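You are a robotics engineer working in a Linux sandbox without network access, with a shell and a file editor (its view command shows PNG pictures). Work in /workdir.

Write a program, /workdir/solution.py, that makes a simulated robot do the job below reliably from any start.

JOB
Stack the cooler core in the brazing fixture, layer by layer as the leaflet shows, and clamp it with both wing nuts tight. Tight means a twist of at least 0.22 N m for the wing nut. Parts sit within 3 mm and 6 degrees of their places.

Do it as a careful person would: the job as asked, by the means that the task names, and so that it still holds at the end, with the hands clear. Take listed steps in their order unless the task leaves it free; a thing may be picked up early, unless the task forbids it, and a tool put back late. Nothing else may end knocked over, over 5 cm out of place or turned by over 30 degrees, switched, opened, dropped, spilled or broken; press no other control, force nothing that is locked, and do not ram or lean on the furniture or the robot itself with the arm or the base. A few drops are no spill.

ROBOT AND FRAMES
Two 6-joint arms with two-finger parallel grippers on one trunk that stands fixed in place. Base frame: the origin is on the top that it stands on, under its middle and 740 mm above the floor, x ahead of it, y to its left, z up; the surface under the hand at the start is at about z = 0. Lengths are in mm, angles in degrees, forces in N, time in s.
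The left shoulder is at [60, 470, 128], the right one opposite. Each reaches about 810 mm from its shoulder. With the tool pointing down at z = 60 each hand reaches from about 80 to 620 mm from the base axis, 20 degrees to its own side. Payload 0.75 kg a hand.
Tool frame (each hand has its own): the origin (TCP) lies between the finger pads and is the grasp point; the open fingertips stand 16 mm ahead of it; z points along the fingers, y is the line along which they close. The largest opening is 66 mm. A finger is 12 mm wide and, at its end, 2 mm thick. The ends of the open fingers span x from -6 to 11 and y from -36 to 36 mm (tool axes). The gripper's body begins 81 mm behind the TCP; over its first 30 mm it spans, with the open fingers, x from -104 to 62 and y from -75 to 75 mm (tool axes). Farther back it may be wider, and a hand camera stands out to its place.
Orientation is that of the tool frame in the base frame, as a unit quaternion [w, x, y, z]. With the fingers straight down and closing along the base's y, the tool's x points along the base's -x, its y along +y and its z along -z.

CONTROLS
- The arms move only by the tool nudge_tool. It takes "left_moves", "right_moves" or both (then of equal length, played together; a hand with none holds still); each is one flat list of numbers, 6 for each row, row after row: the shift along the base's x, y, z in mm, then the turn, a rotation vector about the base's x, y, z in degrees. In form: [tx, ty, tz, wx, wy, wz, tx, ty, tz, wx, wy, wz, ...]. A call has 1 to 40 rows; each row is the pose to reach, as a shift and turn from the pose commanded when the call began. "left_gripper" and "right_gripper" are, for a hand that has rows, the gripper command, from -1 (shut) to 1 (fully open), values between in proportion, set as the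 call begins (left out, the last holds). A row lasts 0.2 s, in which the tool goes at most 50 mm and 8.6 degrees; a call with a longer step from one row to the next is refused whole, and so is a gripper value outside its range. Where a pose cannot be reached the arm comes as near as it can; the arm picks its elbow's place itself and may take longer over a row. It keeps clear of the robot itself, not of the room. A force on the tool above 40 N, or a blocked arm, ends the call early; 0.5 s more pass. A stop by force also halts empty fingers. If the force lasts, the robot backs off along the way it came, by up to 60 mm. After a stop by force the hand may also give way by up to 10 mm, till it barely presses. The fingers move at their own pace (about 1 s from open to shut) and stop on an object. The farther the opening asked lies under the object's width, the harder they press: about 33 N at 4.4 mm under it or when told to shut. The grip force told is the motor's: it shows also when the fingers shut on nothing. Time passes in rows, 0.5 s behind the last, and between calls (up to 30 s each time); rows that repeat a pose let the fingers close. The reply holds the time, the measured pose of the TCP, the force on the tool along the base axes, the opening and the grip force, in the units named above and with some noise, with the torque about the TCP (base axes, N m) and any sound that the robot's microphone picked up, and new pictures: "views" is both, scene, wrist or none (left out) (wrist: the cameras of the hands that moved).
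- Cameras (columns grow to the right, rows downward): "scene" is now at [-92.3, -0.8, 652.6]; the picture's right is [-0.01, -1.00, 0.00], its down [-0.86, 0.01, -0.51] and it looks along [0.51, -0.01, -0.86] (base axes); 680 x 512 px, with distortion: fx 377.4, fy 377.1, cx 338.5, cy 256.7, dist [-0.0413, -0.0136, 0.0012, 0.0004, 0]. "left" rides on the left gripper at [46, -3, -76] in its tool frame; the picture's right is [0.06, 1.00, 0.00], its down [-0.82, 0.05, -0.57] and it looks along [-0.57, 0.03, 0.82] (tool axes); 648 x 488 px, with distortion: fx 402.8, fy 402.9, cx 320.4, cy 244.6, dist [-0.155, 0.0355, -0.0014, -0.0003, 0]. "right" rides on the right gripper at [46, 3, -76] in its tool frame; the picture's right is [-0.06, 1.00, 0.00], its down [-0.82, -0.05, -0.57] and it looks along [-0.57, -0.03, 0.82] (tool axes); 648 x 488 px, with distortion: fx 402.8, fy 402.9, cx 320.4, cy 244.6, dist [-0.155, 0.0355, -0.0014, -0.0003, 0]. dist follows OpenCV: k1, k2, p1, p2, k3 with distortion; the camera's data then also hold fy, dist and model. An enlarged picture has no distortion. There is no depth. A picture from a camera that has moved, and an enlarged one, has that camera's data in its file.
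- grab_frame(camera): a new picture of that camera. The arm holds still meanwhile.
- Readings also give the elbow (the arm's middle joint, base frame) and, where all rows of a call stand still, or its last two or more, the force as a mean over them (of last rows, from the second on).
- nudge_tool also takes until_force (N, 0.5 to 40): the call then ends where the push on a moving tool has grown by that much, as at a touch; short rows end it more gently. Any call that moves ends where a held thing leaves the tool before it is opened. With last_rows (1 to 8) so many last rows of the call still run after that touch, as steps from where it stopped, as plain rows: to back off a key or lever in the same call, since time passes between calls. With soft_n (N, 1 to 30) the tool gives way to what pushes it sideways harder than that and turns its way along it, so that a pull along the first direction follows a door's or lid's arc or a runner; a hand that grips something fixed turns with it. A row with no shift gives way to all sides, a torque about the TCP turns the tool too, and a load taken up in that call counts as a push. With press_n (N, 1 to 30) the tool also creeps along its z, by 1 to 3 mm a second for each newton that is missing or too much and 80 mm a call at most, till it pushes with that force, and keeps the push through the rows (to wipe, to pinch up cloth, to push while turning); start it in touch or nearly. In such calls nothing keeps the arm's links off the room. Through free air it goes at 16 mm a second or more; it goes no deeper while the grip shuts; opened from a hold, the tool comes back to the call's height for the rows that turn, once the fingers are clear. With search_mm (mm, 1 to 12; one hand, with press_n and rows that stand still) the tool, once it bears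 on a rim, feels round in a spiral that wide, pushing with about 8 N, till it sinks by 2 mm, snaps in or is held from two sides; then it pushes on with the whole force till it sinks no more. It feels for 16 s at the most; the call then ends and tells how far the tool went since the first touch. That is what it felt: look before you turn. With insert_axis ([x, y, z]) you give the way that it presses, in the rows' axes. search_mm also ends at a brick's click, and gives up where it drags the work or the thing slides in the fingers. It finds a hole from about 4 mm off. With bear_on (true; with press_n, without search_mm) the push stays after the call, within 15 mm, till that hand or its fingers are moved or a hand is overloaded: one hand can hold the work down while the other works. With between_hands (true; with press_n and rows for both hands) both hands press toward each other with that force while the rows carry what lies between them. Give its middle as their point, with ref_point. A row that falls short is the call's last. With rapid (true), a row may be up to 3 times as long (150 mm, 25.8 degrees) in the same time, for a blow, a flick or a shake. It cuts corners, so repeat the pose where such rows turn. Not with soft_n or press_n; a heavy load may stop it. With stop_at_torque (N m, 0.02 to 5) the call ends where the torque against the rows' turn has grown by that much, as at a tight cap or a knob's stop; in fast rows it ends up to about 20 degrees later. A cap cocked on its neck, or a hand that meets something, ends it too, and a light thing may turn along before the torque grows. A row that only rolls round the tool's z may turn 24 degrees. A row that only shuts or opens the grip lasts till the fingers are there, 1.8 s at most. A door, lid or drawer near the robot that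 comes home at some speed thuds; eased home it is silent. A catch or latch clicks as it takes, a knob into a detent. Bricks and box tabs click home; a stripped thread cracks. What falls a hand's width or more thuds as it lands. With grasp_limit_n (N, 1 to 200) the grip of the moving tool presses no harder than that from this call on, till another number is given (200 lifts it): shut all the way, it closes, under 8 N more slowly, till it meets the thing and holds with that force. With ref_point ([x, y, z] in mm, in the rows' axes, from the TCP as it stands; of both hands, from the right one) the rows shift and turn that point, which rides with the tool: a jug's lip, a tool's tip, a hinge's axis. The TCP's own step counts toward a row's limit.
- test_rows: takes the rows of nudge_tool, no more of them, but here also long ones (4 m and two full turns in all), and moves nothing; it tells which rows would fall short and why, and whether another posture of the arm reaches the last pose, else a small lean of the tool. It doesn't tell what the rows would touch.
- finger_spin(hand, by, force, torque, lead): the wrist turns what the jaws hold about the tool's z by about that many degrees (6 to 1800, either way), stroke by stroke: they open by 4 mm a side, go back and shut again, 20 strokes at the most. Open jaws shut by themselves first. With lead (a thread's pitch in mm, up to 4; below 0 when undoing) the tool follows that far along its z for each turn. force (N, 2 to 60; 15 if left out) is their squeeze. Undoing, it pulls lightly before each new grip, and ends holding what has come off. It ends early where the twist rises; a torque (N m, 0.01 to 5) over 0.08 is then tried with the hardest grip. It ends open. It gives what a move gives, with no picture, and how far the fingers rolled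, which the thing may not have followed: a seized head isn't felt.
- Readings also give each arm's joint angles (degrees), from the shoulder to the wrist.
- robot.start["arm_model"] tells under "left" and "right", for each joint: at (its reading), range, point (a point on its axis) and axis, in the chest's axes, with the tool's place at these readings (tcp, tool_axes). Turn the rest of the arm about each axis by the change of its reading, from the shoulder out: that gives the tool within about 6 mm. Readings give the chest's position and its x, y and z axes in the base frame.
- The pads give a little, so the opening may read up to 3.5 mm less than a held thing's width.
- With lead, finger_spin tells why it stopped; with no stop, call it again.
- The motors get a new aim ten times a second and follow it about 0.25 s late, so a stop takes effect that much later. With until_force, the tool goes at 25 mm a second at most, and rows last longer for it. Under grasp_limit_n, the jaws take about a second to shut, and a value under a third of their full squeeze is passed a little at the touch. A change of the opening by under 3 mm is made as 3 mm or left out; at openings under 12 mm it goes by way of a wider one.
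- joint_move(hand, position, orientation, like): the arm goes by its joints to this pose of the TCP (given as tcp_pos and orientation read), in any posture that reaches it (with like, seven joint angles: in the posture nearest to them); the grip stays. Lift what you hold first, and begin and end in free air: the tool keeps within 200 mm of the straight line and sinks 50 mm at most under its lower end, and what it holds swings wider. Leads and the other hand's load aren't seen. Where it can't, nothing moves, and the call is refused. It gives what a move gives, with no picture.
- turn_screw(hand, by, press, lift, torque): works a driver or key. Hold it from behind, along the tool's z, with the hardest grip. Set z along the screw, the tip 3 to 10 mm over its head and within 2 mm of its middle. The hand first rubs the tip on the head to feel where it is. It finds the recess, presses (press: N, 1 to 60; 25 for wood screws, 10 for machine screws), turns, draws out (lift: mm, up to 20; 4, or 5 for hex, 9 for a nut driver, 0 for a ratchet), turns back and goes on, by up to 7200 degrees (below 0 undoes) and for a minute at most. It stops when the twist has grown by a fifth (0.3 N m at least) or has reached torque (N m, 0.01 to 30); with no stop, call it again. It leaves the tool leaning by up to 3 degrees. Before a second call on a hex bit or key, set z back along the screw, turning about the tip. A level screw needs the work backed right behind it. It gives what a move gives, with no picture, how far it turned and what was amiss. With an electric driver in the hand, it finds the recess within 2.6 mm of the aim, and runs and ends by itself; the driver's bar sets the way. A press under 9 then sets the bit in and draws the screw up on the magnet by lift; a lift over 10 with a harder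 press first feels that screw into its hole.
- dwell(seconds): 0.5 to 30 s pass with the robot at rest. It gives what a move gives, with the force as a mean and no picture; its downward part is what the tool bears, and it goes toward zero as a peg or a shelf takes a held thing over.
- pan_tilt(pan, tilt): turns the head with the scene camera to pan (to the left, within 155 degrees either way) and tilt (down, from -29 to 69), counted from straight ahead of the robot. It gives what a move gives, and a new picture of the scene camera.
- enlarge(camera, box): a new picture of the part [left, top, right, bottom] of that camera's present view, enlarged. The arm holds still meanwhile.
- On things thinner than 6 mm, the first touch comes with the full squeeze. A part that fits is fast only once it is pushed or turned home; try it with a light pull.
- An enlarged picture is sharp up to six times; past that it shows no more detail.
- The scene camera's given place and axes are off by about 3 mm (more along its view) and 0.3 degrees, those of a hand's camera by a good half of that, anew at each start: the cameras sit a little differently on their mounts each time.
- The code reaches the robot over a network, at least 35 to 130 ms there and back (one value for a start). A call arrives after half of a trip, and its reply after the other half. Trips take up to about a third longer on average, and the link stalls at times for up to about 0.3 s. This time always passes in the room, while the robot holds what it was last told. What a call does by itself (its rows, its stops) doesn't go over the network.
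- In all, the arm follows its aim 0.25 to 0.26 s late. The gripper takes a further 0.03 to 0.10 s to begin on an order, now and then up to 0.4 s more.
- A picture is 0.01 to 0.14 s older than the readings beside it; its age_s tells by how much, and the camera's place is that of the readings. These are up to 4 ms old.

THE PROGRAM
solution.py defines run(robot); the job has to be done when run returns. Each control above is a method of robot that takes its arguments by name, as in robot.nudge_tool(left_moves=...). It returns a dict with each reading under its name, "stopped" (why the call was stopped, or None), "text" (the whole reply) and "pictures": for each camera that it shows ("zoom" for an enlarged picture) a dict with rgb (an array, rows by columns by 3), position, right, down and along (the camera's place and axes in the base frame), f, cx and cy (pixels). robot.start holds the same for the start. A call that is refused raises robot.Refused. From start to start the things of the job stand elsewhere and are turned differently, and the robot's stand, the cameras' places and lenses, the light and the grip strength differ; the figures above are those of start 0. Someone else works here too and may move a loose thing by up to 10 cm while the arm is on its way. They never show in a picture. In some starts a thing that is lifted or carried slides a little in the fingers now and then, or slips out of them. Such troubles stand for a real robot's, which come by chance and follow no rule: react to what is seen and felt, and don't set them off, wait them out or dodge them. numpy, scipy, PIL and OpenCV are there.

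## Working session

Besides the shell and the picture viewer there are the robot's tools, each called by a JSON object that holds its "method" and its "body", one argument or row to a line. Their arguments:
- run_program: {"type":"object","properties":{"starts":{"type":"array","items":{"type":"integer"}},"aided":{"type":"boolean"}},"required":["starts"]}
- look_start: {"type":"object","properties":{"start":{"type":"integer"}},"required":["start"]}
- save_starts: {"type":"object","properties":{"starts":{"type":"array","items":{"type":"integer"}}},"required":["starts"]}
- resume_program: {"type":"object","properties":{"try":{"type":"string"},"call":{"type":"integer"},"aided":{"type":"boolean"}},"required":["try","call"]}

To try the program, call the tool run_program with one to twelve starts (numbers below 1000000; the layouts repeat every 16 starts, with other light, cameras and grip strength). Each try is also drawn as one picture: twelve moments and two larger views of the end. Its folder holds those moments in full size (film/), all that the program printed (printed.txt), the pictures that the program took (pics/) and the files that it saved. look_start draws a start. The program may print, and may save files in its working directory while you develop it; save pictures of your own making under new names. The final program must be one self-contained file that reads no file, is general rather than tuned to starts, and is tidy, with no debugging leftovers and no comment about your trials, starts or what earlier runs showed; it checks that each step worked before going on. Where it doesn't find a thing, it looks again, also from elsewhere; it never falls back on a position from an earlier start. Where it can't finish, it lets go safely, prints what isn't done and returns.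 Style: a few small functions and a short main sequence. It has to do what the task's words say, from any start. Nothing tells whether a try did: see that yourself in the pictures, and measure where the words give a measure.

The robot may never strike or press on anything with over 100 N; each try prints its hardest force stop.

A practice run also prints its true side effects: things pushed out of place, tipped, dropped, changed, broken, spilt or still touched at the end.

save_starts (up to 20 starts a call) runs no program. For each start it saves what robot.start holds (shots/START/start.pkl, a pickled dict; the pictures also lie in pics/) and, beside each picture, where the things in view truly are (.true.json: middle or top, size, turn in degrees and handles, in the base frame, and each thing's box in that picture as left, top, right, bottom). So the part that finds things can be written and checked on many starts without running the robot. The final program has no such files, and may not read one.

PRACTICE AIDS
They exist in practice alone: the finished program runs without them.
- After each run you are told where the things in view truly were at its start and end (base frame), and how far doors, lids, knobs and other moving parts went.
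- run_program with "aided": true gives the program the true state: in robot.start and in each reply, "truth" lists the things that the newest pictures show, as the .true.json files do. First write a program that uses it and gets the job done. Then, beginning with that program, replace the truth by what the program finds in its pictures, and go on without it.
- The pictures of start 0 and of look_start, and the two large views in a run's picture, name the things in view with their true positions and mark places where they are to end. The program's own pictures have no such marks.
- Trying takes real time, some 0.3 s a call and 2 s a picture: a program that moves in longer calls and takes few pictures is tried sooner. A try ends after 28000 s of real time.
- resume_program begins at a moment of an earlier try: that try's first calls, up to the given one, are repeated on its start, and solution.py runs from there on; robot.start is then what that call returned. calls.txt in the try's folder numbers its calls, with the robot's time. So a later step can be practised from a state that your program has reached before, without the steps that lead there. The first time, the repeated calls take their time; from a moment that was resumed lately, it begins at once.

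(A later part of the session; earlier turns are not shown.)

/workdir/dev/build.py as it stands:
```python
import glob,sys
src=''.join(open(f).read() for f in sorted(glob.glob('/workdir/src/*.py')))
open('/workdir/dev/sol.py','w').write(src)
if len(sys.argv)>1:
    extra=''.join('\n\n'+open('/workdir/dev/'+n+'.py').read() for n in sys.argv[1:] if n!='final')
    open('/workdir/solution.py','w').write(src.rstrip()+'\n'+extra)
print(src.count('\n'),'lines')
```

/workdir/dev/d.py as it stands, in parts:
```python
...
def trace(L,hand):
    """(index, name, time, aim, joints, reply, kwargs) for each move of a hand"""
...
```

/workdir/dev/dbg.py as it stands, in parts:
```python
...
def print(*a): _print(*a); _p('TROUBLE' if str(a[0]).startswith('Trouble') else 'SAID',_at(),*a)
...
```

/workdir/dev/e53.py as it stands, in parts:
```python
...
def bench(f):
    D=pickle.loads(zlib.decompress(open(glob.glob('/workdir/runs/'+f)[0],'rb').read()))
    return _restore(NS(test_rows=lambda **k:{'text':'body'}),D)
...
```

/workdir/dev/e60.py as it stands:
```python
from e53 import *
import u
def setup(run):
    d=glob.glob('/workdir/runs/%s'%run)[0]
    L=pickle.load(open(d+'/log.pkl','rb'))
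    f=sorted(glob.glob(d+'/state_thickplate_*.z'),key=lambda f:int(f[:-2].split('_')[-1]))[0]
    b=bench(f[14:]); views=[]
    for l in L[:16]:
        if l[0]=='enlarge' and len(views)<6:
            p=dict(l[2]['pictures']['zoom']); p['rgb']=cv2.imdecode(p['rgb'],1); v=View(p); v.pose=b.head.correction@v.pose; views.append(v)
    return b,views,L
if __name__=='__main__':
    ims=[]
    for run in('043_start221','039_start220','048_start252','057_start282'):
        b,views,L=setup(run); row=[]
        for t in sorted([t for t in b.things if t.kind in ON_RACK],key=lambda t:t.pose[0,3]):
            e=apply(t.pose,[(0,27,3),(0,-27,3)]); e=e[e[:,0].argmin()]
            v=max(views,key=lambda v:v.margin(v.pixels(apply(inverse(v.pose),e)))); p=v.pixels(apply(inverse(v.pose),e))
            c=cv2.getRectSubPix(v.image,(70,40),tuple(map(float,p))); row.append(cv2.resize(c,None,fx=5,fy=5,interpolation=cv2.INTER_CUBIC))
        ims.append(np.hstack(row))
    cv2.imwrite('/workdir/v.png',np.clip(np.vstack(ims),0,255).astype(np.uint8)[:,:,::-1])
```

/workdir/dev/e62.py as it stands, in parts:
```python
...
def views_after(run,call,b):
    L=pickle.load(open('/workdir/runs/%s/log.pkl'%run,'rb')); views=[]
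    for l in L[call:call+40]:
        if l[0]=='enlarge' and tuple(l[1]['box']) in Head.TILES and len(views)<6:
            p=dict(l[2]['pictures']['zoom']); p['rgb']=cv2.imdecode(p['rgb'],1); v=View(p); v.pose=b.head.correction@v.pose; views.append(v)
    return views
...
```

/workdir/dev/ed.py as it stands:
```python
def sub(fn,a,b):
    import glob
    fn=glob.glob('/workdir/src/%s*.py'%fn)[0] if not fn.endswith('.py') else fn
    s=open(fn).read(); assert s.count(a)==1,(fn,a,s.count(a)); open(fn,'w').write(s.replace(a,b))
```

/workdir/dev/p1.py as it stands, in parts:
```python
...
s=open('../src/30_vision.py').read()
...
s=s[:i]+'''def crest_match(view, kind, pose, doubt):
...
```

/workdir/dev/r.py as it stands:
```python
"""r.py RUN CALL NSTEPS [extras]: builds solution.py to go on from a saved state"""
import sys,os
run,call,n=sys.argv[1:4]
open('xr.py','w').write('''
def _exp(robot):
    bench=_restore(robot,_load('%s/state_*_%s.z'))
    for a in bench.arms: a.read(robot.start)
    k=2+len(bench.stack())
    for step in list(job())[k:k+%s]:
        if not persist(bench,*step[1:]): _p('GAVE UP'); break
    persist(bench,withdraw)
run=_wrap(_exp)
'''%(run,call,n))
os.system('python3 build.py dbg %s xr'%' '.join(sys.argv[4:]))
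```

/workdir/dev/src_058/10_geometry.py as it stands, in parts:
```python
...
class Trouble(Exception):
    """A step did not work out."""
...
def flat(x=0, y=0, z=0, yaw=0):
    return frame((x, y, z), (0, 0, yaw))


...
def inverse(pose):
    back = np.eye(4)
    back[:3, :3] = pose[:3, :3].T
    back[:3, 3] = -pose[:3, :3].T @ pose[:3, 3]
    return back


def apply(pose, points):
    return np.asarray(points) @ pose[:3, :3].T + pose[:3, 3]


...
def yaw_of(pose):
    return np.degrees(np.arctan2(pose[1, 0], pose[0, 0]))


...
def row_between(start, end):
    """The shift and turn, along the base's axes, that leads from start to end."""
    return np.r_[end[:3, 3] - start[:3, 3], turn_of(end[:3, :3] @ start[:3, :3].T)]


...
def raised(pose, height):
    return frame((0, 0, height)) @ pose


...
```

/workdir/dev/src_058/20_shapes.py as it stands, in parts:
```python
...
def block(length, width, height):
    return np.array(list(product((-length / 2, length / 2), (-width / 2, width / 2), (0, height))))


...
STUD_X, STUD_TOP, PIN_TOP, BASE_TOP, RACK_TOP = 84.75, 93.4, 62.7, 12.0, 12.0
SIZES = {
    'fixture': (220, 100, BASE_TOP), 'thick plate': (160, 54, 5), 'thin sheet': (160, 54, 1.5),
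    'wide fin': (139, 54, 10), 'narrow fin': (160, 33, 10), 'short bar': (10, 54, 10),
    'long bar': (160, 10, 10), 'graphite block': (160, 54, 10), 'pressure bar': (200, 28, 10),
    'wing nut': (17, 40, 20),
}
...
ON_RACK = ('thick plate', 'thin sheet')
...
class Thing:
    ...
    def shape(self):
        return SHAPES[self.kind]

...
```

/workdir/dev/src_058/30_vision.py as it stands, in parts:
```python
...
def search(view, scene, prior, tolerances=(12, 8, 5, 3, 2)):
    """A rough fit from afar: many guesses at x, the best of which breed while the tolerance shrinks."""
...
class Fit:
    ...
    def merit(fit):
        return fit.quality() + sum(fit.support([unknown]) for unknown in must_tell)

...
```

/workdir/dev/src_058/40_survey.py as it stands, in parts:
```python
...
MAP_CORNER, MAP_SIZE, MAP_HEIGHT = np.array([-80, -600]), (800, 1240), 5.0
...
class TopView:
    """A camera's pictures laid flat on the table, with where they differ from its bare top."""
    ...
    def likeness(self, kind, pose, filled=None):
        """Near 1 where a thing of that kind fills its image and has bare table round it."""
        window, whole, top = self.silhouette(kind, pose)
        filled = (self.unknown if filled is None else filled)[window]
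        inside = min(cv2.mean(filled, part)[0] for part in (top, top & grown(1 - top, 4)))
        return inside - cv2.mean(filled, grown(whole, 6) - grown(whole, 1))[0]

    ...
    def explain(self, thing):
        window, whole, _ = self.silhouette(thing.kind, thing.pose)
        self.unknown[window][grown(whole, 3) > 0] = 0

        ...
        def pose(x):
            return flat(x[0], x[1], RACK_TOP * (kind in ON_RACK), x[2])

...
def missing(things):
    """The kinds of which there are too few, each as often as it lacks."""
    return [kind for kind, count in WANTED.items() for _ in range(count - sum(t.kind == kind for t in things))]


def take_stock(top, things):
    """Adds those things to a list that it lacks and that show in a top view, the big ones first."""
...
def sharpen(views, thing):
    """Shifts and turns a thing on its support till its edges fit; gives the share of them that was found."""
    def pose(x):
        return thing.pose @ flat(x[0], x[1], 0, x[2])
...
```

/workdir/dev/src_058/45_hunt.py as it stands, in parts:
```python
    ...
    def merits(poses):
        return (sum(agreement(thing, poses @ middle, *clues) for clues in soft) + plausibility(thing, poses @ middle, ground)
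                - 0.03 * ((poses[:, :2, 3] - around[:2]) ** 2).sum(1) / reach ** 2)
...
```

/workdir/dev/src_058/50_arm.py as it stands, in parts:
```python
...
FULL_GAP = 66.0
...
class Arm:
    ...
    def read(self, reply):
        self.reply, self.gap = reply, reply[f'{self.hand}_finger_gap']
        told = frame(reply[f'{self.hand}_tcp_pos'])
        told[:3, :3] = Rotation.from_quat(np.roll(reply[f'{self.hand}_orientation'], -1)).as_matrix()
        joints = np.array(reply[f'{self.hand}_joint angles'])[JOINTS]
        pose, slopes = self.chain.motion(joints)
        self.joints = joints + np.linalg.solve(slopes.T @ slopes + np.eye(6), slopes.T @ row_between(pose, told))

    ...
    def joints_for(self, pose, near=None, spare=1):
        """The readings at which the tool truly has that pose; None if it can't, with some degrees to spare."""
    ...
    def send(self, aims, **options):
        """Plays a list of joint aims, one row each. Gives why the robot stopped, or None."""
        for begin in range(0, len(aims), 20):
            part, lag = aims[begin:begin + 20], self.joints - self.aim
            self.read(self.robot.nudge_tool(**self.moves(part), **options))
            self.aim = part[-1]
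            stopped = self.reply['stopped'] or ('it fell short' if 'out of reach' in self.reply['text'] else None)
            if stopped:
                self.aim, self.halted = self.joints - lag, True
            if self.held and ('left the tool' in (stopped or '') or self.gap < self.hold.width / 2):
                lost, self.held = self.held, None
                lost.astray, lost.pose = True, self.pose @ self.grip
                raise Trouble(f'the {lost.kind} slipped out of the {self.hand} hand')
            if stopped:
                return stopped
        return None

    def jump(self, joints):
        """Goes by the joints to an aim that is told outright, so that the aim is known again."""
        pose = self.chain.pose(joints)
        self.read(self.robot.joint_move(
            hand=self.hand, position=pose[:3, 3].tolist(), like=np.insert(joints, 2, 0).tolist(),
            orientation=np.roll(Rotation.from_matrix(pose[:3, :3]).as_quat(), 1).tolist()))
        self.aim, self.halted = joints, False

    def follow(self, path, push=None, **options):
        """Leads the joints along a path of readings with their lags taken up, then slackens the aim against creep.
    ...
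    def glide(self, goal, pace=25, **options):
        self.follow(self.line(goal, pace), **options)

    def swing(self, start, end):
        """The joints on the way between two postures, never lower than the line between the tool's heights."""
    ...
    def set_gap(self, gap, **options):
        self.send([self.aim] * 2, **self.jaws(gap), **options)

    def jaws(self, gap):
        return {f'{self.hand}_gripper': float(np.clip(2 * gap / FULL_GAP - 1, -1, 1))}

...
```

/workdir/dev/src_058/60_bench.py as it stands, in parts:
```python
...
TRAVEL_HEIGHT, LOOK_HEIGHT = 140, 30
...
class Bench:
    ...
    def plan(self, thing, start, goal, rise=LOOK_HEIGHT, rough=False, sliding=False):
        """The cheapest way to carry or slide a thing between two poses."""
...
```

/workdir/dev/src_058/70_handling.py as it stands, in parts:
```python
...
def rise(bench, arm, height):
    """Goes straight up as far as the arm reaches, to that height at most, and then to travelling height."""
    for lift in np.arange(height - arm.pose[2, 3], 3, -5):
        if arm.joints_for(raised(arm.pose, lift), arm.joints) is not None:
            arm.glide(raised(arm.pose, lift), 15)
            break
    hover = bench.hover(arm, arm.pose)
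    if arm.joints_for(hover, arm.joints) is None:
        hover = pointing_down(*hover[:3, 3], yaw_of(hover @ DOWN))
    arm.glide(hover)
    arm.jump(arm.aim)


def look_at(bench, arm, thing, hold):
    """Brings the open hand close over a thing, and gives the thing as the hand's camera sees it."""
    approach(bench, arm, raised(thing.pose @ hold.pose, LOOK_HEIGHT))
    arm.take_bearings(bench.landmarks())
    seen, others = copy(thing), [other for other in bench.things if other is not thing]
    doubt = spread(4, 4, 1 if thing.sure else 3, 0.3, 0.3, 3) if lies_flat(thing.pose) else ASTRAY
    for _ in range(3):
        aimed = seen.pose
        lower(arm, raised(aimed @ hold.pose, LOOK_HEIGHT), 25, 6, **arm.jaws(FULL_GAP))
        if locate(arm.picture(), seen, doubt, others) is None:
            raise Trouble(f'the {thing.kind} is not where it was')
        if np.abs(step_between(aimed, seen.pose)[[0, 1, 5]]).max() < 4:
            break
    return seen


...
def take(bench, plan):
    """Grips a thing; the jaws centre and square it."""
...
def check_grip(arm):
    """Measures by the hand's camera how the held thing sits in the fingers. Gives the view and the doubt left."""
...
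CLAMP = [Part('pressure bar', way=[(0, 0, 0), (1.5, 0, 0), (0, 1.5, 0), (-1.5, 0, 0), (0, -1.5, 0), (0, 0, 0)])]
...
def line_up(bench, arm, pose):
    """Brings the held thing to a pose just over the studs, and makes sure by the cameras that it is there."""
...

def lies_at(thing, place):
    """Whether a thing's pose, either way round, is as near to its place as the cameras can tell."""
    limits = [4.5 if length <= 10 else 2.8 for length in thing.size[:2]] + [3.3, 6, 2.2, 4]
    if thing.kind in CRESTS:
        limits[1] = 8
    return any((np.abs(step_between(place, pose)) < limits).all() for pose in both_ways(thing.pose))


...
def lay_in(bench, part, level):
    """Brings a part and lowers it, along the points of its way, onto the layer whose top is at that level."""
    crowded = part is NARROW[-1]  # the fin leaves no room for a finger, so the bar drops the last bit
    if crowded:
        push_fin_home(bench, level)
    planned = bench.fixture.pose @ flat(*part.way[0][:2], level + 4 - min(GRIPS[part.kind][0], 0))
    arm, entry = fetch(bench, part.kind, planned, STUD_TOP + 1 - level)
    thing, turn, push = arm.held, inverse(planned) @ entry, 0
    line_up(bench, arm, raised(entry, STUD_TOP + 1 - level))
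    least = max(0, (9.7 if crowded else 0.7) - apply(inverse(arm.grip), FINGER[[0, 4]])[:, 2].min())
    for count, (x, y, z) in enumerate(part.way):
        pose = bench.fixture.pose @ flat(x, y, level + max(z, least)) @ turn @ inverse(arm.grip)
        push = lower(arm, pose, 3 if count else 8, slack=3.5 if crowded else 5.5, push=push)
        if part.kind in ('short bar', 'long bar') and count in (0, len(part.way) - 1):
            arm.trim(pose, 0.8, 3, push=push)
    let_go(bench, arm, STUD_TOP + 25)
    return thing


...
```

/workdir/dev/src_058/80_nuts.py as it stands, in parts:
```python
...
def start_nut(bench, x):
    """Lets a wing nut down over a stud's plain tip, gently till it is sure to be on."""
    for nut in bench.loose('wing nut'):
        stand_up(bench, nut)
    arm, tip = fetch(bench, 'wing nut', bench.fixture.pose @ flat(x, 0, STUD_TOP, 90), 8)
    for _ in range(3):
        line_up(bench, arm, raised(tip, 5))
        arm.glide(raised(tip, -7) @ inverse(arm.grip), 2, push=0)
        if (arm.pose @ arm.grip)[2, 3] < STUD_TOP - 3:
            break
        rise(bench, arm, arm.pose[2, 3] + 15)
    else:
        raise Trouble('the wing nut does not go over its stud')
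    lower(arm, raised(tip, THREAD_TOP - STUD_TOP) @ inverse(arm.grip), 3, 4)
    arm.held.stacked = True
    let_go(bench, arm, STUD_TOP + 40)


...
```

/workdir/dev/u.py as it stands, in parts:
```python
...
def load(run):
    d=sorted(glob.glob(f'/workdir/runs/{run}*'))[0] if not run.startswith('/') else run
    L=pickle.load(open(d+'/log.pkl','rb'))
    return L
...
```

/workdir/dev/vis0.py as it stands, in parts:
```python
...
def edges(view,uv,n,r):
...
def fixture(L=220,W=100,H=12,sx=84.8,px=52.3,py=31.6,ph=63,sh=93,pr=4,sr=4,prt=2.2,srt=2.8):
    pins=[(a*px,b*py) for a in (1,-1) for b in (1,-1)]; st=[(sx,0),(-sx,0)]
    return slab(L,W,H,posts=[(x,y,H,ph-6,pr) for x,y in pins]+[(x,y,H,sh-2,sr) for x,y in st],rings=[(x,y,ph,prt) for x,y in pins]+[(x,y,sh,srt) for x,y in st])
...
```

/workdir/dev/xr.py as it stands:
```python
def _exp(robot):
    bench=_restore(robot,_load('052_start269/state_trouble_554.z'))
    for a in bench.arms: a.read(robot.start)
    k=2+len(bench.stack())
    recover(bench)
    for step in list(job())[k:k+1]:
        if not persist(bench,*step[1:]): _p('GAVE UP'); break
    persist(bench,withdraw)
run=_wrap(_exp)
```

```bash
cd /workdir/dev; cat > p25.py <<'E'
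from ed import sub
# stock: whole outline inside the map, ranked by area and edges together
sub('40','''        for _, *place in sorted(found, reverse=True):
            inside = np.abs(place[:2] - MAP_CORNER - np.divide(MAP_SIZE, 2)) < np.divide(MAP_SIZE, 2) - 30
            if len(best) < 20 and inside.all() and all(np.hypot(*np.subtract(place, other)[:2]) > 25 for other in best):
                best.append(place)
''','''        for _, x, y, yaw in sorted(found, reverse=True):
            if len(best) < 20 and all(np.hypot(x - other[0], y - other[1]) > 25 for other in best):
                corners = apply(flat(x, y, 0, yaw), block(*SIZES[kind]))[:, :2] - MAP_CORNER
                if np.minimum(corners, MAP_SIZE - corners).min() > 20:
                    best.append((x, y, yaw))
''')
sub('40','''        while found := [t for t in found if t.kind in missing(things) and top.merit(t.kind, t.pose) > 0.45]:
            best = max(found, key=lambda t: top.merit(t.kind, t.pose))
            found.remove(best)
            if top.merit(best.kind, best.pose) + sharpen(top.views, best) > 1.25:
                things.append(best)
                top.explain(best)
''','''        edges = {thing: sharpen(top.views, thing) for thing in found if top.merit(thing.kind, thing.pose) > 0.45}
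        while merits := {thing: merit for thing in edges if thing.kind in missing(things)
                         and (merit := top.merit(thing.kind, thing.pose) + edges[thing]) > 1.36}:
            things.append(max(merits, key=merits.get))
            top.explain(things[-1])
''')
sub('50','''            self.follow(self.swing(self.joints, joints))
''','''            self.follow(self.swing(self.joints, joints), **self.jaws(FULL_GAP))
''')
E
python3 p25.py; python3 build.py; cat e34.py | head -20; cat > e65.py <<'E'
from e60 import *
import sys
runs=sorted(glob.glob('/workdir/runs/05[278]_start*')+glob.glob('/workdir/runs/048_start*'))[int(sys.argv[1])::2]
for d in runs:
    b,V,L=setup(d[14:]); top=TopView(V); t0=time.time()
    th=take_stock(top,[]); dt=time.time()-t0
    f=sorted(glob.glob(d+'/state_thickplate_*.z'),key=lambda f:int(f[:-2].split('_')[-1]))[0]
    odd=[]
    for t in th:
        same=[o for o in b.things if o.kind==t.kind or (o.kind in ON_RACK and t.kind in ON_RACK)]
        e=min([np.linalg.norm(o.pose[:2,3]-t.pose[:2,3]) for o in same] or [999])
        if e>5: odd.append('%s(%d,%d) %.0f'%(t.kind,*t.pose[:2,3],e))
    print(d[-3:],'%.0fs'%dt,'missing',missing(th),'was',missing(b.things),odd,flush=True)
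E
(python3 e65.py 0 > o0.txt 2>&1 &) ; timeout 560 python3 e65.py 1 > o1.txt 2>&1; cat o0.txt o1.txt
```

```text
1964 lines
from d import *
import zlib,re
exec(open('dbg.py').read().split('def _unpack')[1].join(['def _unpack','']).split('def _save')[0])
def state(f):
    D=pickle.loads(zlib.decompress(open(f,'rb').read())); th=[]
    for d in D['things']: t=Thing(d['kind'],d['pose']); t.__dict__.update(d); th.append(t)
    return D,th,[t for t in th if t.kind=='fixture'][0]
if __name__=='__main__':
  rows=[]
  for run in sorted(glob.glob('/workdir/runs/035_start*')):
    done=set()
    for f in sorted(glob.glob(run+'/state_shortbar_*.z'),key=lambda f:int(f.split('_')[-1][:-2])):
        D,th,fx=state(f); st=[t for t in th if t.stacked]
        if len(st) not in(3,11) or len(st) in done: continue
        done.add(len(st)); v=_unpack(D['before'][1]); v.open[:]=1; z=17 if len(st)==3 else 40
        xs,ys=np.meshgrid(np.arange(-85,85,1/6),np.arange(-6,6,1/2))
        im=v.colours(v.pixels(apply(inverse(v.pose)@fx.pose,np.dstack([xs,ys-12,0*xs+z+10])))); im=np.clip(255*(im/255)**.8,0,255).astype(np.uint8)
        im=np.hstack([im[:,:250],im[:,-250:]]); im=cv2.resize(im,None,fx=2,fy=1.3); cv2.putText(im,run[-3:],(0,14),0,.5,(255,0,0),1)
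        for x in (-69.5+1,69.5+1): c=int((x+85)*12) if x<0 else int(1000-(85-x)*12); im[:8,c]=(255,0,0)
        rows.append(im)
252 8s missing [] was [] []
254 8s missing [] was [] []
256 8s missing [] was [] []
258 8s missing [] was [] []
260 8s missing [] was [] []
262 8s missing [] was [] []
264 8s missing [] was [] []
266 8s missing [] was [] []
268 8s missing [] was [] []
270 8s missing [] was [] []
272 8s missing [] was [] []
274 8s missing [] was [] []
276 8s missing [] was [] []
278 8s missing [] was [] []
280 8s missing [] was [] []
282 8s missing [] was [] []
284 8s missing [] was [] []
286 8s missing [] was [] []
288 8s missing [] was [] []
290 8s missing [] was [] []
292 8s missing [] was [] []
294 8s missing [] was [] []
296 8s missing [] was [] []
298 8s missing [] was [] []
253 8s missing [] was [] []
255 8s missing [] was [] []
257 8s missing [] was [] []
259 8s missing [] was [] []
261 8s missing [] was [] []
263 7s missing [] was [] []
265 8s missing [] was [] []
267 8s missing [] was [] []
269 8s missing [] was [] []
271 8s missing [] was [] []
273 8s missing [] was [] []
275 8s missing [] was [] []
277 8s missing [] was [] []
279 8s missing [] was [] []
281 8s missing [] was [] []
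283 8s missing [] was [] []
285 8s missing [] was [] []
287 8s missing [] was [] []
289 8s missing [] was [] []
291 8s missing [] was [] []
293 9s missing [] was [] []
295 8s missing [] was [] []
297 8s missing [] was [] []
299 8s missing [] was [] []
```

```bash
cd /workdir/dev; cat > e66.py <<'E'
from e62 import *
import re
# all re-surveys of recent runs: what does the new stock-taking find?
for d in sorted(glob.glob('/workdir/runs/05[278]_start*')+glob.glob('/workdir/runs/048_start*')):
    T=open(d+'/trace.txt').read()
    for m in list(re.finditer(r'TROUBLE @(\d+) t\d+ Trouble: the ([a-z ]+) is not where it was',T))[:2]:
        c=int(m.group(1)); run=d[14:]
        if not glob.glob(d+'/state_trouble_%d.z'%c): continue
        b=bench(run+'/state_trouble_%d.z'%c); V=views_after(run,c,b)
        if len(V)<6: continue
        top=TopView(V); keep=[t for t in b.things if t.stacked or t.astray or t is b.fixture or top.likeness(t.kind,t.pose)>0.6]; n=len(keep)
        th=take_stock(top,keep)
        print(run,c,m.group(2),'lost',[(t.kind,*t.pose[:2,3].round()) for t in b.things if t not in th],'new',[(t.kind,*t.pose[:2,3].round()) for t in th[n:]],'missing',missing(th),flush=True)
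E
python3 e66.py 2>&1 | sed 's/np.float64//g'
```

```text
048_start257 200 short bar lost [('short bar', (300.0), (-0.0))] new [('short bar', (301.0), (-73.0))] missing []
048_start260 178 short bar lost [('short bar', (123.0), (-5.0))] new [('short bar', (126.0), (-64.0))] missing []
048_start262 597 long bar lost [('long bar', (462.0), (280.0))] new [('long bar', (497.0), (362.0))] missing []
052_start265 588 pressure bar lost [('pressure bar', (541.0), (64.0))] new [('pressure bar', (471.0), (117.0))] missing []
052_start268 166 wide fin lost [('wide fin', (137.0), (277.0))] new [('wide fin', (65.0), (290.0))] missing []
052_start269 554 wide fin lost [('wide fin', (155.0), (352.0))] new [] missing ['wide fin']
052_start270 286 long bar lost [('long bar', (569.0), (390.0))] new [('long bar', (569.0), (299.0))] missing []
052_start273 517 short bar lost [('short bar', (298.0), (-2.0))] new [('short bar', (317.0), (-81.0))] missing []
052_start274 128 short bar lost [('short bar', (337.0), (14.0))] new [('short bar', (373.0), (-40.0))] missing []
057_start277 132 short bar lost [('short bar', (158.0), (-82.0))] new [('short bar', (155.0), (4.0))] missing []
057_start281 445 wide fin lost [('wide fin', (74.0), (303.0))] new [('wide fin', (111.0), (229.0))] missing []
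057_start285 127 short bar lost [('short bar', (186.0), (117.0))] new [('short bar', (102.0), (161.0))] missing []
057_start286 123 short bar lost [('short bar', (436.0), (145.0))] new [('short bar', (371.0), (143.0))] missing []
057_start287 296 narrow fin lost [('narrow fin', (417.0), (260.0))] new [('narrow fin', (466.0), (250.0))] missing []
058_start289 454 wide fin lost [('wide fin', (293.0), (301.0))] new [('wide fin', (245.0), (366.0))] missing []
058_start291 207 short bar lost [('short bar', (379.0), (-25.0))] new [('short bar', (414.0), (38.0))] missing []
058_start292 346 long bar lost [] new [] missing []
058_start292 375 long bar lost [] new [] missing []
058_start293 132 short bar lost [('short bar', (154.0), (-89.0))] new [('short bar', (127.0), (-13.0))] missing []
058_start297 422 short bar lost [('short bar', (368.0), (-323.0))] new [('short bar', (341.0), (-396.0))] missing []
```

```bash
cd /workdir/dev; cat > e67.py <<'E'
import re,glob,pickle,numpy as np
np.set_printoptions(precision=1,suppress=True,linewidth=200)
def v(s): return np.array([float(x) for x in re.findall(r'-?\d+\.\d*',s[s.index('['):s.index(']')])])
rows=[]
for d in sorted(glob.glob('/workdir/runs/05[278]_start*')+glob.glob('/workdir/runs/048_start*')):
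    T=open(d+'/trace.txt').read().split('\n')
    for i,l in enumerate(T):
        if l.startswith(' take') and 'pressure bar' in l and 'SLIDE' not in l: take=l
        if 'check_aim/head pressure bar' in l and T[i+1].startswith('  trim') and 'check_grip' not in T[i+2]:
            nxt=T[i+2]
            if 'slipped' in nxt or 'nudge' in nxt: continue
            rows.append('%s %s %s lean%s grip %s aim %s trim %s -> %s'%('FAIL' if 'TROUBLE' in nxt else 'ok  ',d[-3:],take.split()[1][0],re.search(r'lean (\d+)',take).group(1).rjust(3),v(T[i-1])[[0,1,2,4,5]],v(l)[[0,1,2,4,5]],v(T[i+1])[[0,1,2,5]],nxt[-24:-10] if 'TROUBLE' in nxt else v(nxt)[:3]))
print('\n'.join(sorted(rows)))
E
python3 e67.py
```

```text
FAIL 254 l lean  0 grip [-0.3 -0.1 -0.6 -0.5  0.1] aim [-0.  -0.3  0.2  0.2 -0.1] trim [-0.4  0.1 -1.6 -0.1] -> mething 25 mm 
FAIL 263 l lean 15 grip [-0.1  0.   0.  -0.   0. ] aim [ 0.3 -0.   0.7  0.8 -0.1] trim [-0.2 -0.3 -0.4 -0.1] -> mething 17 mm 
FAIL 263 l lean 20 grip [ 0.6  0.2  1.1  0.8 -0.1] aim [-1.1 -0.7 -0.7 -0.3  0.1] trim [-0.  -0.8  1.2  0.1] -> mething 23 mm 
FAIL 277 r lean  0 grip [ 0.1  0.   0.2  0.2 -0. ] aim [-0.1  0.8  0.6  0.3 -0.1] trim [ 1.3 -0.5 -0.  -0.2] -> mething 24 mm 
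FAIL 279 l lean 20 grip [ 0.2 -0.  -0.   0.   0. ] aim [-0.2 -0.3 -0.4  0.  -0. ] trim [-0.3 -0.3 -0.   0.1] -> mething 28 mm 
FAIL 281 l lean  0 grip [-0.3 -0.1 -1.  -0.8  0. ] aim [-0.1 -0.4 -0.4  0.4 -0.2] trim [-0.2 -0.6  1.3  0. ] -> mething 25 mm 
FAIL 293 r lean  0 grip [-0. -0.  0.  0. -0.] aim [-0.6  0.4  0.4  0.1 -0.1] trim [-0.3  0.2  1.4  0.1] -> mething 24 mm 
FAIL 293 r lean  0 grip [-0.4 -0.3  0.  -0.6 -0.2] aim [0.6 0.  0.2 0.6 0.2] trim [-0.7 -1.   1.2 -0.1] -> mething 24 mm 
FAIL 296 r lean  5 grip [-0.2 -0.7 -1.5 -0.7  0.2] aim [ 0.3  0.5  1.3  0.7 -0.2] trim [ 0.  -0.9 -0.   0.2] -> mething 11 mm 
ok   252 l lean  0 grip [-0.4 -0.4 -1.  -0.9  0.4] aim [ 0.2 -0.2  0.2  0.4 -0.1] trim [0.2 0.1 0.1 0.1] -> [-0.6 -0.5  3.6]
ok   253 l lean  0 grip [-0.4 -0.1 -0.7 -0.6  0.1] aim [ 0.6 -0.2  0.5  0.6 -0.1] trim [-0.4 -0.2  1.3 -0.1] -> [ 0.4  0.  -0.7]
ok   254 l lean  5 grip [-0.2  0.1 -0.4 -0.5 -0.2] aim [ 0.1 -0.2  0.4  0.6  0.2] trim [-0.   0.   0.7 -0. ] -> [ 0.   0.3 -0.4]
ok   255 l lean  0 grip [-0.5 -0.4 -2.6 -0.5  0.2] aim [-0.  -0.6 -0.8 -0.2  0. ] trim [-0.   0.4  0.2 -0.1] -> [-0.1  0.2 -0.1]
ok   256 l lean  0 grip [-0.3 -0.1 -0.6 -0.5  0.1] aim [-0.1  0.5  0.9  0.3 -0. ] trim [0.4 0.3 0.1 0.1] -> [-0.1 -0.   1.4]
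ok   257 l lean  0 grip [-0.1 -0.  -0.1 -0.1  0. ] aim [ 0.1 -0.3 -0.6  0.1 -0.1] trim [-0.3  0.2  0.2 -0.1] -> [ 0.2 -0.7  1.4]
ok   258 r lean  0 grip [-0.4 -0.2 -0.6 -0.6  0.1] aim [-0.1  0.5  0.4  0.2 -0.1] trim [-0.4  0.2 -0.   0. ] -> [-0.1 -0.6  0.7]
ok   259 l lean  0 grip [-0.1 -0.1 -0.7 -0.5  0.1] aim [-0.  -0.2  0.6  0.3 -0.1] trim [ 0.4 -0.   1.  -0. ] -> [-0.3 -0.6  1.5]
ok   260 l lean  0 grip [-0.3 -0.1 -0.7 -0.6  0.1] aim [-0.5 -0.2  0.1  0.3 -0.1] trim [-0.1  0.5  0.7 -0.1] -> [-0.1 -0.6  1.3]
ok   261 r lean  0 grip [-0.   0.   0.1  0.  -0. ] aim [-0.1 -0.2  0.2  0.4  0.2] trim [-0.5  0.1  0.8  0.1] -> [0.7 0.5 2.9]
ok   262 l lean  0 grip [-0.2 -0.  -0.   0.   0. ] aim [-0.3  0.   0.3  0.2 -0. ] trim [ 0.1  0.4  0.4 -0. ] -> [ 0.4 -0.6  1.1]
ok   263 l lean 15 grip [-0.1 -0.  -0.4 -0.3  0.1] aim [-0.4 -0.2 -0.3  0.1 -0.1] trim [-0.   0.3 -0.4 -0.1] -> [-0.1  0.5  0.2]
ok   264 r lean  5 grip [-0.5 -0.1 -1.5 -1.2  0.1] aim [-0.3 -0.   1.2  0.8 -0.3] trim [-1.  -0.7 -0.4  0. ] -> [-0.5  0.9 -0.6]
ok   265 l lean 10 grip [-0.1 -0.2 -1.3 -0.9  0.2] aim [-0.  -0.7 -0.3  0.   0. ] trim [0.  0.1 0.1 0.1] -> [-0.2 -0.6  2. ]
ok   266 l lean  0 grip [ 0.  0.  0. -0. -0.] aim [-0.4 -0.2  0.8  0.3 -0. ] trim [-0.4 -0.3  1.4  0.1] -> [0.1 0.3 0.6]
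ok   267 l lean  0 grip [ 0.7  0.2  0.3  0.3 -0.1] aim [-0.2  0.   0.5  0.3 -0.1] trim [-0.3 -0.1 -0.4 -0.1] -> [ 0.2 -1.   3.4]
ok   268 l lean  0 grip [-0.3 -0.1 -0.6 -0.6  0.1] aim [-0.5  0.1  0.3  0.3 -0.1] trim [-0.2  0.3 -0.3 -0.1] -> [ 0.7 -0.3  3.1]
ok   270 l lean  0 grip [-0.2 -0.1 -0.6 -0.5  0.1] aim [ 0.2  0.1  0.6  0.4 -0.1] trim [0.3 0.3 0.  0. ] -> [ 0.7 -1.   1.8]
ok   271 l lean  0 grip [-0.3 -0.1 -0.7 -0.6  0.1] aim [-0.  -0.3  0.1  0.4 -0.1] trim [-0.1 -0.4 -0.5 -0.1] -> [-1.   0.3 -0.3]
ok   272 l lean  0 grip [-0.3 -0.1 -0.6 -0.6  0.1] aim [-0.  -0.2  0.5  0.5 -0.1] trim [ 0.1 -0.3  0.8  0.2] -> [-0.5 -0.  -0.3]
ok   273 l lean  0 grip [-0.4 -0.1 -0.5 -0.4  0.1] aim [-0.5 -0.  -0.3  0.2 -0.1] trim [-0.2  0.2  0.1  0. ] -> [-0.4  0.3  3.3]
ok   274 r lean  0 grip [-0.3  0.1 -0.4 -0.4 -0.1] aim [ 0.3  0.8  0.6  0.4 -0.2] trim [ 0.3 -0.4  0.  -0.2] -> [ 0.1  0.1 -0.4]
ok   275 l lean  0 grip [-0.3 -0.1 -0.7 -0.6  0.1] aim [ 0.1 -0.5 -0.   0.5 -0.1] trim [-0.4  0.2 -0.7 -0.1] -> [ 0.2 -0.8  0.9]
ok   276 l lean  0 grip [-0.2 -0.1 -0.5 -0.5  0.1] aim [-0.5 -0.2  0.   0.1 -0.1] trim [0.  0.  0.9 0.1] -> [-0.2 -0.2  3.4]
ok   277 r lean  0 grip [ 0.   0.2 -0.4 -0.3 -0.1] aim [ 0.  -0.2  0.4  0.3  0.1] trim [-0.1  0.3  0.1  0. ] -> [-0.3  0.2 -0.8]
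ok   278 l lean  0 grip [-0.  -0.2 -0.8 -0.5  0.1] aim [ 0.2 -0.2  0.2  0.4 -0.1] trim [-0.2 -0.2 -0.3  0.1] -> [-0.1 -1.3  2.8]
ok   279 l lean 20 grip [-0.1  0.   0.1  0.  -0. ] aim [-0.  -0.6  0.2  0.3 -0. ] trim [-1.3  0.8 -0.4  0. ] -> [-1.3  0.8  1.4]
ok   280 r lean  5 grip [ 0.8 -0.8 -1.3 -0.5  0.2] aim [-0.6  0.9  1.4  0.5 -0.2] trim [ 0.3 -0.4  1.1 -0. ] -> [ 0.2 -0.2  0.5]
ok   281 l lean  0 grip [-0.2  0.1 -0.3 -0.3 -0.1] aim [ 0.5  0.4 -0.9  0.1  0. ] trim [-0.4  0.4 -0.1  0.1] -> [-0.  -1.2  3.6]
ok   282 l lean  0 grip [-0.1  0.   0.1  0.  -0. ] aim [ 0.7 -0.2 -0.1  0.   0.1] trim [-0.1 -0.1 -0.  -0.1] -> [-0.2 -1.8  2.8]
ok   283 l lean  0 grip [ 0.  -0.   0.1  0.1  0. ] aim [-0.1 -0.1  0.1 -0.   0. ] trim [ 0.4  0.5  0.9 -0.2] -> [-0.8 -0.1 -0. ]
ok   284 l lean  0 grip [-0.3 -0.1 -0.6 -0.6  0.1] aim [ 0.7 -0.3  0.1  0.6 -0.1] trim [ 0.1  0.1  0.9 -0.1] -> [ 0.5  0.  -0.1]
ok   285 l lean  0 grip [-0.2 -0.1 -0.7 -0.5  0.1] aim [ 0.5 -0.   0.2  0.6 -0.1] trim [-0.1 -0.3  1.  -0.1] -> [ 0.3 -0.3  0.2]
ok   286 l lean  0 grip [-0.3 -0.1 -0.6 -0.5  0.1] aim [ 0.2 -0.5  0.1  0.4 -0.1] trim [ 0.4  0.   1.  -0.1] -> [-0.4  0.3 -0.2]
ok   287 l lean  0 grip [-0.2 -0.1 -0.5 -0.5  0.1] aim [ 0.2  0.1  0.4  0.4 -0.1] trim [ 0.2 -0.2  1.3 -0.1] -> [-0.4  0.5  1.9]
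ok   288 l lean  0 grip [-0.1  0.1  0.7  0.4 -0.1] aim [-0.4 -0.3 -0.7 -0.2 -0. ] trim [-0.3 -0.1 -0.6  0.3] -> [-0.3 -0.8  0.8]
ok   290 r lean  0 grip [-0.   0.1 -0.7 -0.7 -0.1] aim [-0.2 -0.2  0.5  0.7 -0.2] trim [ 0.3  0.1  0.9 -0.2] -> [-0.2  0.3  0.1]
ok   291 l lean  0 grip [-0.2 -0.1 -0.6 -0.5  0.1] aim [ 0.4 -0.6  0.2  0.6 -0.1] trim [ 0.3  0.1 -0.   0.2] -> [-0.5  0.4  1.1]
ok   292 l lean  0 grip [-0.3 -0.   0.4  0.1 -0. ] aim [ 0.4 -0.4  0.1  0.5 -0.1] trim [-0.3 -0.2  1.  -0.2] -> [-0.4  0.1  0.7]
ok   293 r lean 10 grip [ 0.   0.1  0.4  0.3 -0.1] aim [-0.7 -0.  -0.2 -0.3  0.1] trim [-0.8 -0.4  1.5 -0.1] -> [-0.1 -0.3  0.9]
ok   294 l lean  0 grip [-0.2 -0.1 -0.5 -0.4  0.1] aim [ 0.5  0.5  0.7  0.4 -0.1] trim [ 0.1 -0.2 -0.1 -0.3] -> [-0.1  0.1 -0.5]
ok   295 l lean  0 grip [-0.1 -0.1 -0.6 -0.5  0.1] aim [-0.1 -0.6  0.1  0.4 -0.1] trim [-0.5 -0.   0.7  0. ] -> [-0.5 -0.8  3.2]
ok   297 r lean 15 grip [-0.1  0.  -0.1 -0.2 -0. ] aim [-0.5  0.8  1.5  0.9 -0.2] trim [0.  0.3 1.5 0. ] -> [0.6 0.2 1. ]
ok   298 l lean  0 grip [-0.3 -0.1 -0.7 -0.5  0.1] aim [ 0.1  0.3  0.6  0.3 -0.1] trim [ 0.1  0.5 -0.7 -0. ] -> [ 0.6 -0.7  2.8]
ok   299 l lean  0 grip [-0.2 -0.1 -0.7 -0.5  0.1] aim [ 0.1 -0.   0.5  0.4 -0.1] trim [-0.2  0.2  0.6 -0. ] -> [-0.2  0.7  1.6]
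```

```bash
cd /workdir/dev; cat > p26.py <<'E'
from ed import sub
sub('70','''def lies_at(thing, place):''','''def thread_on(bench, arm, pose):
    """Lets the held thing down from a pose over the studs' plain tips, gently till it is sure to be on them."""
    thing = arm.held
    underside = thing.shape.points[thing.shape.points[:, 2] == 0]
    for _ in range(4):
        line_up(bench, arm, pose)
        arm.glide(raised(pose, -13) @ inverse(arm.grip), 2, push=0)
        check_grip(arm)
        aside = np.linalg.norm(row_between(pose, thing.pose)[:2])
        if apply(thing.pose, underside)[:, 2].max() < STUD_TOP - 2.5 and aside < 2.5:
            return
        rise(bench, arm, arm.pose[2, 3] + 20)
    raise Trouble(f'the {thing.kind} does not go over the studs')


def lies_at(thing, place):''')
sub('70','''    line_up(bench, arm, raised(entry, STUD_TOP + 1 - level))
''','''    (thread_on if part in CLAMP else line_up)(bench, arm, raised(entry, STUD_TOP + 1 - level))
''')
sub('80','''    """Lets a wing nut down over a stud's plain tip, gently till it is sure to be on."""''','''    """Brings a wing nut and leaves it on a stud, at the top of the thread."""''')
sub('80','''    for _ in range(3):
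        line_up(bench, arm, raised(tip, 5))
        arm.glide(raised(tip, -7) @ inverse(arm.grip), 2, push=0)
        if (arm.pose @ arm.grip)[2, 3] < STUD_TOP - 3:
            break
        rise(bench, arm, arm.pose[2, 3] + 15)
    else:
        raise Trouble('the wing nut does not go over its stud')
''','''    thread_on(bench, arm, raised(tip, 5))
''')
sub('70','''    for lift in np.arange(height - arm.pose[2, 3], 3, -5):
        if arm.joints_for(raised(arm.pose, lift), arm.joints) is not None:
            arm.glide(raised(arm.pose, lift), 15)
            break
''','''    start = arm.pose
    for lift in np.arange(height - start[2, 3], 3, -5):
        if arm.joints_for(raised(start, lift), arm.joints) is not None:
            arm.glide(raised(start, lift), 15)
            if arm.held and arm.pose[2, 3] < start[2, 3] + lift - 12:
                arm.glide(start, 8, push=0)
                arm.set_gap(arm.gap + 11)
                arm.lose('is caught on something')
            break
''')
sub('50','''                lost, self.held = self.held, None
                lost.astray, lost.pose = True, self.pose @ self.grip
                raise Trouble(f'the {lost.kind} slipped out of the {self.hand} hand')
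''','''                self.lose(f'slipped out of the {self.hand} hand')
''')
sub('50','''    def jump(self, joints):''','''    def lose(self, how):
        """Gives the held thing up, to be looked for anew."""
        lost, self.held = self.held, None
        lost.astray, lost.pose = True, self.pose @ self.grip
        raise Trouble(f'the {lost.kind} {how}')

    def jump(self, joints):''')
E
python3 p26.py; grep -n "left the tool" -r ../runs/05[78]*/trace.txt | head -3; python3 - <<'E'
import pickle
L=pickle.load(open('/workdir/runs/058_start296/log.pkl','rb'))
import numpy as np
np.set_printoptions(precision=1,suppress=True,linewidth=200)
for i in list(range(627,633))+list(range(662,667))+list(range(702,712)):
    n,k,r,_=L[i]; h='right' if i<640 else 'left'
    if h+'_tcp_pos' in r: print(i,n,np.array(k.get(h+'_moves',[0]*6))[-6:],r[h+'_tcp_pos'],r[h+'_wrist_force'],r[h+'_torque'],r[h+'_finger_gap'])
E
```

```text
../runs/057_start278/trace.txt:186:  @452 nudge_tool stopped: stopped in row 7 (left hand): the held thing left the tool; the commanded pose is now the measured one stopped in row 7 (left hand): the held thing left the tool; the commanded pose is now the measured one
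../runs/057_start278/trace.txt:260:  @1228 nudge_tool stopped: stopped in row 6 (left hand): the held thing left the tool; the commanded pose is now the measured one stopped in row 6 (left hand): the held thing left the tool; the commanded pose is now the measured one
../runs/057_start278/trace.txt:403:  @2321 nudge_tool stopped: stopped in row 3 (right hand): the held thing left the tool; the commanded pose is now the measured one stopped in row 3 (right hand): the held thing left the tool; the commanded pose is now the measured one
627 nudge_tool [-0.2 -0.2 -0.5 -0.2  0.1 -0.1] [264.7, 9.8, 114.3] [0.4, 1.6, -3.6] [-0.15, 0.1, 0.0] 27.7
628 nudge_tool [ 0.4  0.1 -0.4 -0.  -0.   0.1] [264.7, 9.2, 112.9] [-3.1, -5.8, -7.2] [0.11, -0.04, 0.02] 27.7
629 nudge_tool [  0.4   1.7 -33.4   0.2  -0.6   0. ] [263.9, 12.1, 90.2] [-0.1, 0.6, 1.1] [-0.11, -0.08, -0.06] 27.7
630 nudge_tool [-0.  0. -0.  0. -0.  0.] [264.0, 12.1, 90.1] [1.3, 3.3, 4.0] [-0.28, 0.0, -0.02] 27.7
631 nudge_tool [-0.8  1.  37.1  1.1 -0.4  0.1] [264.5, 12.3, 123.5] [-0.7, 0.0, 0.2] [-0.1, 0.01, 0.0] 0.0
632 nudge_tool [-1.6 -1.2 14.3 -0.3  0.2  0.1] [262.6, 10.0, 133.6] [1.4, 4.0, 1.4] [-0.17, 0.1, 0.01] 0.0
662 nudge_tool [  1.   -0.6 -13.1   0.7   0.1  -0. ] [256.9, 22.7, 111.6] [1.6, -1.7, 0.0] [0.12, 0.09, 0.0] 41.4
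663 nudge_tool [  0.6  -1.  -18.   -0.   -0.1  -0. ] [258.1, 21.1, 93.5] [-0.9, 0.8, -0.5] [-0.06, -0.13, -0.01] 41.4
664 nudge_tool [0. 0. 0. 0. 0. 0.] [257.6, 20.9, 93.5] [-1.1, 1.6, 1.0] [-0.04, -0.07, 0.03] 27.7
665 nudge_tool [ 0.4 -3.9 40.9 -1.8 -0.6  0. ] [259.0, 16.8, 134.3] [-0.9, 1.4, -0.7] [-0.13, -0.02, 0.01] 0.0
666 nudge_tool [159.5  -0.6  10.5   0.2  -0.5   0.1] [418.4, 16.2, 136.0] [-7.1, 6.6, -4.0] [-0.09, -0.17, 0.03] 0.0
702 nudge_tool [ 0.   0.   0.3 -0.   0.  -0. ] [255.3, 14.0, 83.3] [0.7, -0.8, -1.0] [-0.09, -0.11, -0.04] 42.2
703 nudge_tool [0. 0. 0. 0. 0. 0.] [256.6, 14.1, 83.4] [2.0, -1.7, -0.5] [0.0, -0.06, 0.04] 26.2
704 nudge_tool [ 2.  -1.8 39.9 -1.5 -0.7  0. ] [254.8, 18.0, 96.7] [-2.2, 4.7, -29.7] [0.05, 0.01, -0.03] 26.2
705 nudge_tool [-2.2  4.7 32.6  1.3  0.6 -0.1] [253.1, 19.9, 124.3] [-1.2, 3.4, -31.0] [0.02, 0.29, -0.02] 26.2
706 joint_move [0 0 0 0 0 0] [253.4, 19.6, 124.3] [0.2, 1.3, -30.7] [0.0, 0.43, 0.0] 26.2
707 nudge_tool [ 2.7 -0.1  1.5 -2.1 -0.4  1.6] [255.4, 17.5, 115.2] [2.8, -5.2, -31.1] [-0.2, 0.46, -0.03] 26.2
709 nudge_tool [  3.8  -1.6 -25.8   7.4   0.3   1.5] [257.4, 18.2, 96.6] [-4.3, 10.0, -33.1] [-0.4, 0.44, 0.03] 26.2
710 nudge_tool [ 0.7  0.2  0.1 -0.1 -0.3  0. ] [258.1, 16.9, 95.9] [-0.5, 0.1, -30.3] [-0.25, 0.44, 0.01] 26.2
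711 nudge_tool [ 0.5  0.2 -0.   0.1 -0.2  0.1] [259.0, 17.2, 96.1] [-3.9, 6.7, -31.9] [-0.41, 0.34, -0.02] 26.2
```

```bash
cd /workdir/dev; cat > p27.py <<'E'
from ed import sub
sub('70','''    if not plan.sliding:
        rise(bench, plan.arm, plan.arm.pose[2, 3] + LOOK_HEIGHT)
    if plan is direct:''','''    if not plan.sliding:
        lift(bench, plan.arm)
    if plan is direct:''')
sub('70','''def check_grip(arm):''','''def lift(bench, arm):
    """Lifts the held thing; out of the fixture straight past the studs, and level, as the bar wedges on them."""
    pose, height = arm.pose @ arm.grip, arm.pose[2, 3] + LOOK_HEIGHT
    if np.linalg.norm(row_between(pose, bench.fixture.pose)[:2]) < STUD_X:
        height = max(height, STUD_TOP + 25)
        if arm.held.kind == 'pressure bar':
            higher_hole = pose[2, 3] + STUD_X * abs(pose[2, 0])
            arm.glide(flat(*pose[:2, 3], higher_hole + 2, yaw_of(pose)) @ inverse(arm.grip), 2, push=0)
    rise(bench, arm, height)


def check_grip(arm):''')
sub('80','''        rise(bench, plan.arm, plan.arm.pose[2, 3] + LOOK_HEIGHT)
''','''        lift(bench, plan.arm)
''')
sub('70','''    for lift in np.arange(height - start[2, 3], 3, -5):
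        if arm.joints_for(raised(start, lift), arm.joints) is not None:
            arm.glide(raised(start, lift), 15)
            if arm.held and arm.pose[2, 3] < start[2, 3] + lift - 12:
''','''    for way in np.arange(height - start[2, 3], 3, -5):
        if arm.joints_for(raised(start, way), arm.joints) is not None:
            arm.glide(raised(start, way), 15)
            if arm.held and arm.pose[2, 3] < start[2, 3] + way - 12:
''')
E
python3 p27.py; python3 r.py 058_start296 656 3 x9; sed -n 655,659p ../runs/058_start296/calls.txt | cut -c1-150
```

```text
1992 lines
655 1294.8 s enlarge
656 1294.9 s enlarge
657 1301.1 s nudge_tool
658 1304.8 s nudge_tool
659 1304.9 s grab_frame
```

{"method": "resume_program", "body": {
  "try": "058_start296",
  "call": 656,
  "aided": true
}}

```text
start 296: the program ran to its end; ended at 1593 s after 119 calls; force stops 0; side effects: none; picture: runs/059_start296/film.png
truly, at the start (base frame, mm): thick side plate middle [487.0, -229.0, 15.0], turned -92.0 degrees; short bar middle [482.0, -388.0, 5.0], turned -148.0 degrees; short bar middle [434.0, -110.0, 5.0], turned 81.0 degrees; wide fin middle [315.0, 281.0, 5.0], turned -73.0 degrees; thin parting sheet middle [402.0, -226.0, 13.0], turned -92.0 degrees; long bar middle [556.0, 219.0, 5.0], turned 117.0 degrees; long bar middle [457.0, 337.0, 5.0], turned 82.0 degrees; narrow fin middle [407.0, 281.0, 5.0], turned -91.0 degrees; thin parting sheet middle [317.0, -224.0, 13.0], turned -92.0 degrees; short bar middle [441.0, 161.0, 5.0], turned -134.0 degrees; short bar middle [272.0, 179.0, 5.0], turned -108.0 degrees; wide fin middle [184.0, 280.0, 5.0], turned 83.0 degrees; thick side plate middle [232.0, -221.0, 15.0], turned -92.0 degrees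; graphite block middle [380.0, 39.0, 5.0], turned -104.0 degrees; pressure bar middle [549.0, -18.0, 5.0], turned -122.0 degrees; wing nut middle [224.0, -364.0, 10.0], turned -129.0 degrees
truly, at the end (base frame, mm): thick side plate middle [256.0, 20.0, 52.0], turned 92.0 degrees; wide fin middle [256.0, 19.0, 45.0], turned 92.0 degrees; thin parting sheet middle [257.0, 21.0, 39.0], turned 92.0 degrees; long bar middle [235.0, 19.0, 33.0], turned -88.0 degrees; wide fin middle [257.0, 20.0, 22.0], turned -88.0 degrees; thick side plate middle [257.0, 21.0, 15.0], turned 92.0 degrees; graphite block middle [256.0, 20.0, 60.0], turned 92.0 degrees; pressure bar middle [253.0, 22.0, 84.0], turned -91.0 degrees; wing nut middle [224.0, -364.0, 10.0], turned -129.0 degrees; wing nut middle [359.0, -390.0, 10.0], turned -99.0 degrees; short threaded boss middle [245.0, 490.0, 12.0], turned 0.0 degrees; star knob middle [320.0, 490.0, 14.0], turned 0.0 degrees; foot plate middle [245.0, 572.0, 8.0], turned -90.0 degrees; tank lid middle [330.0, 580.0, 6.0], turned -90.0 degrees; slotted tank middle [420.0, 540.0, 38.0], turned 0.0 degrees; hold-down strap middle [423.0, 465.0, 5.0], turned -90.0 degrees
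Trouble: the pressure bar slipped out of the left hand.
Trouble: the pressure bar is not where it was.
Trouble: the pressure bar slipped out of the left hand.
Trouble: the pressure bar slipped out of the left hand.
calls 120 real 295 s
```

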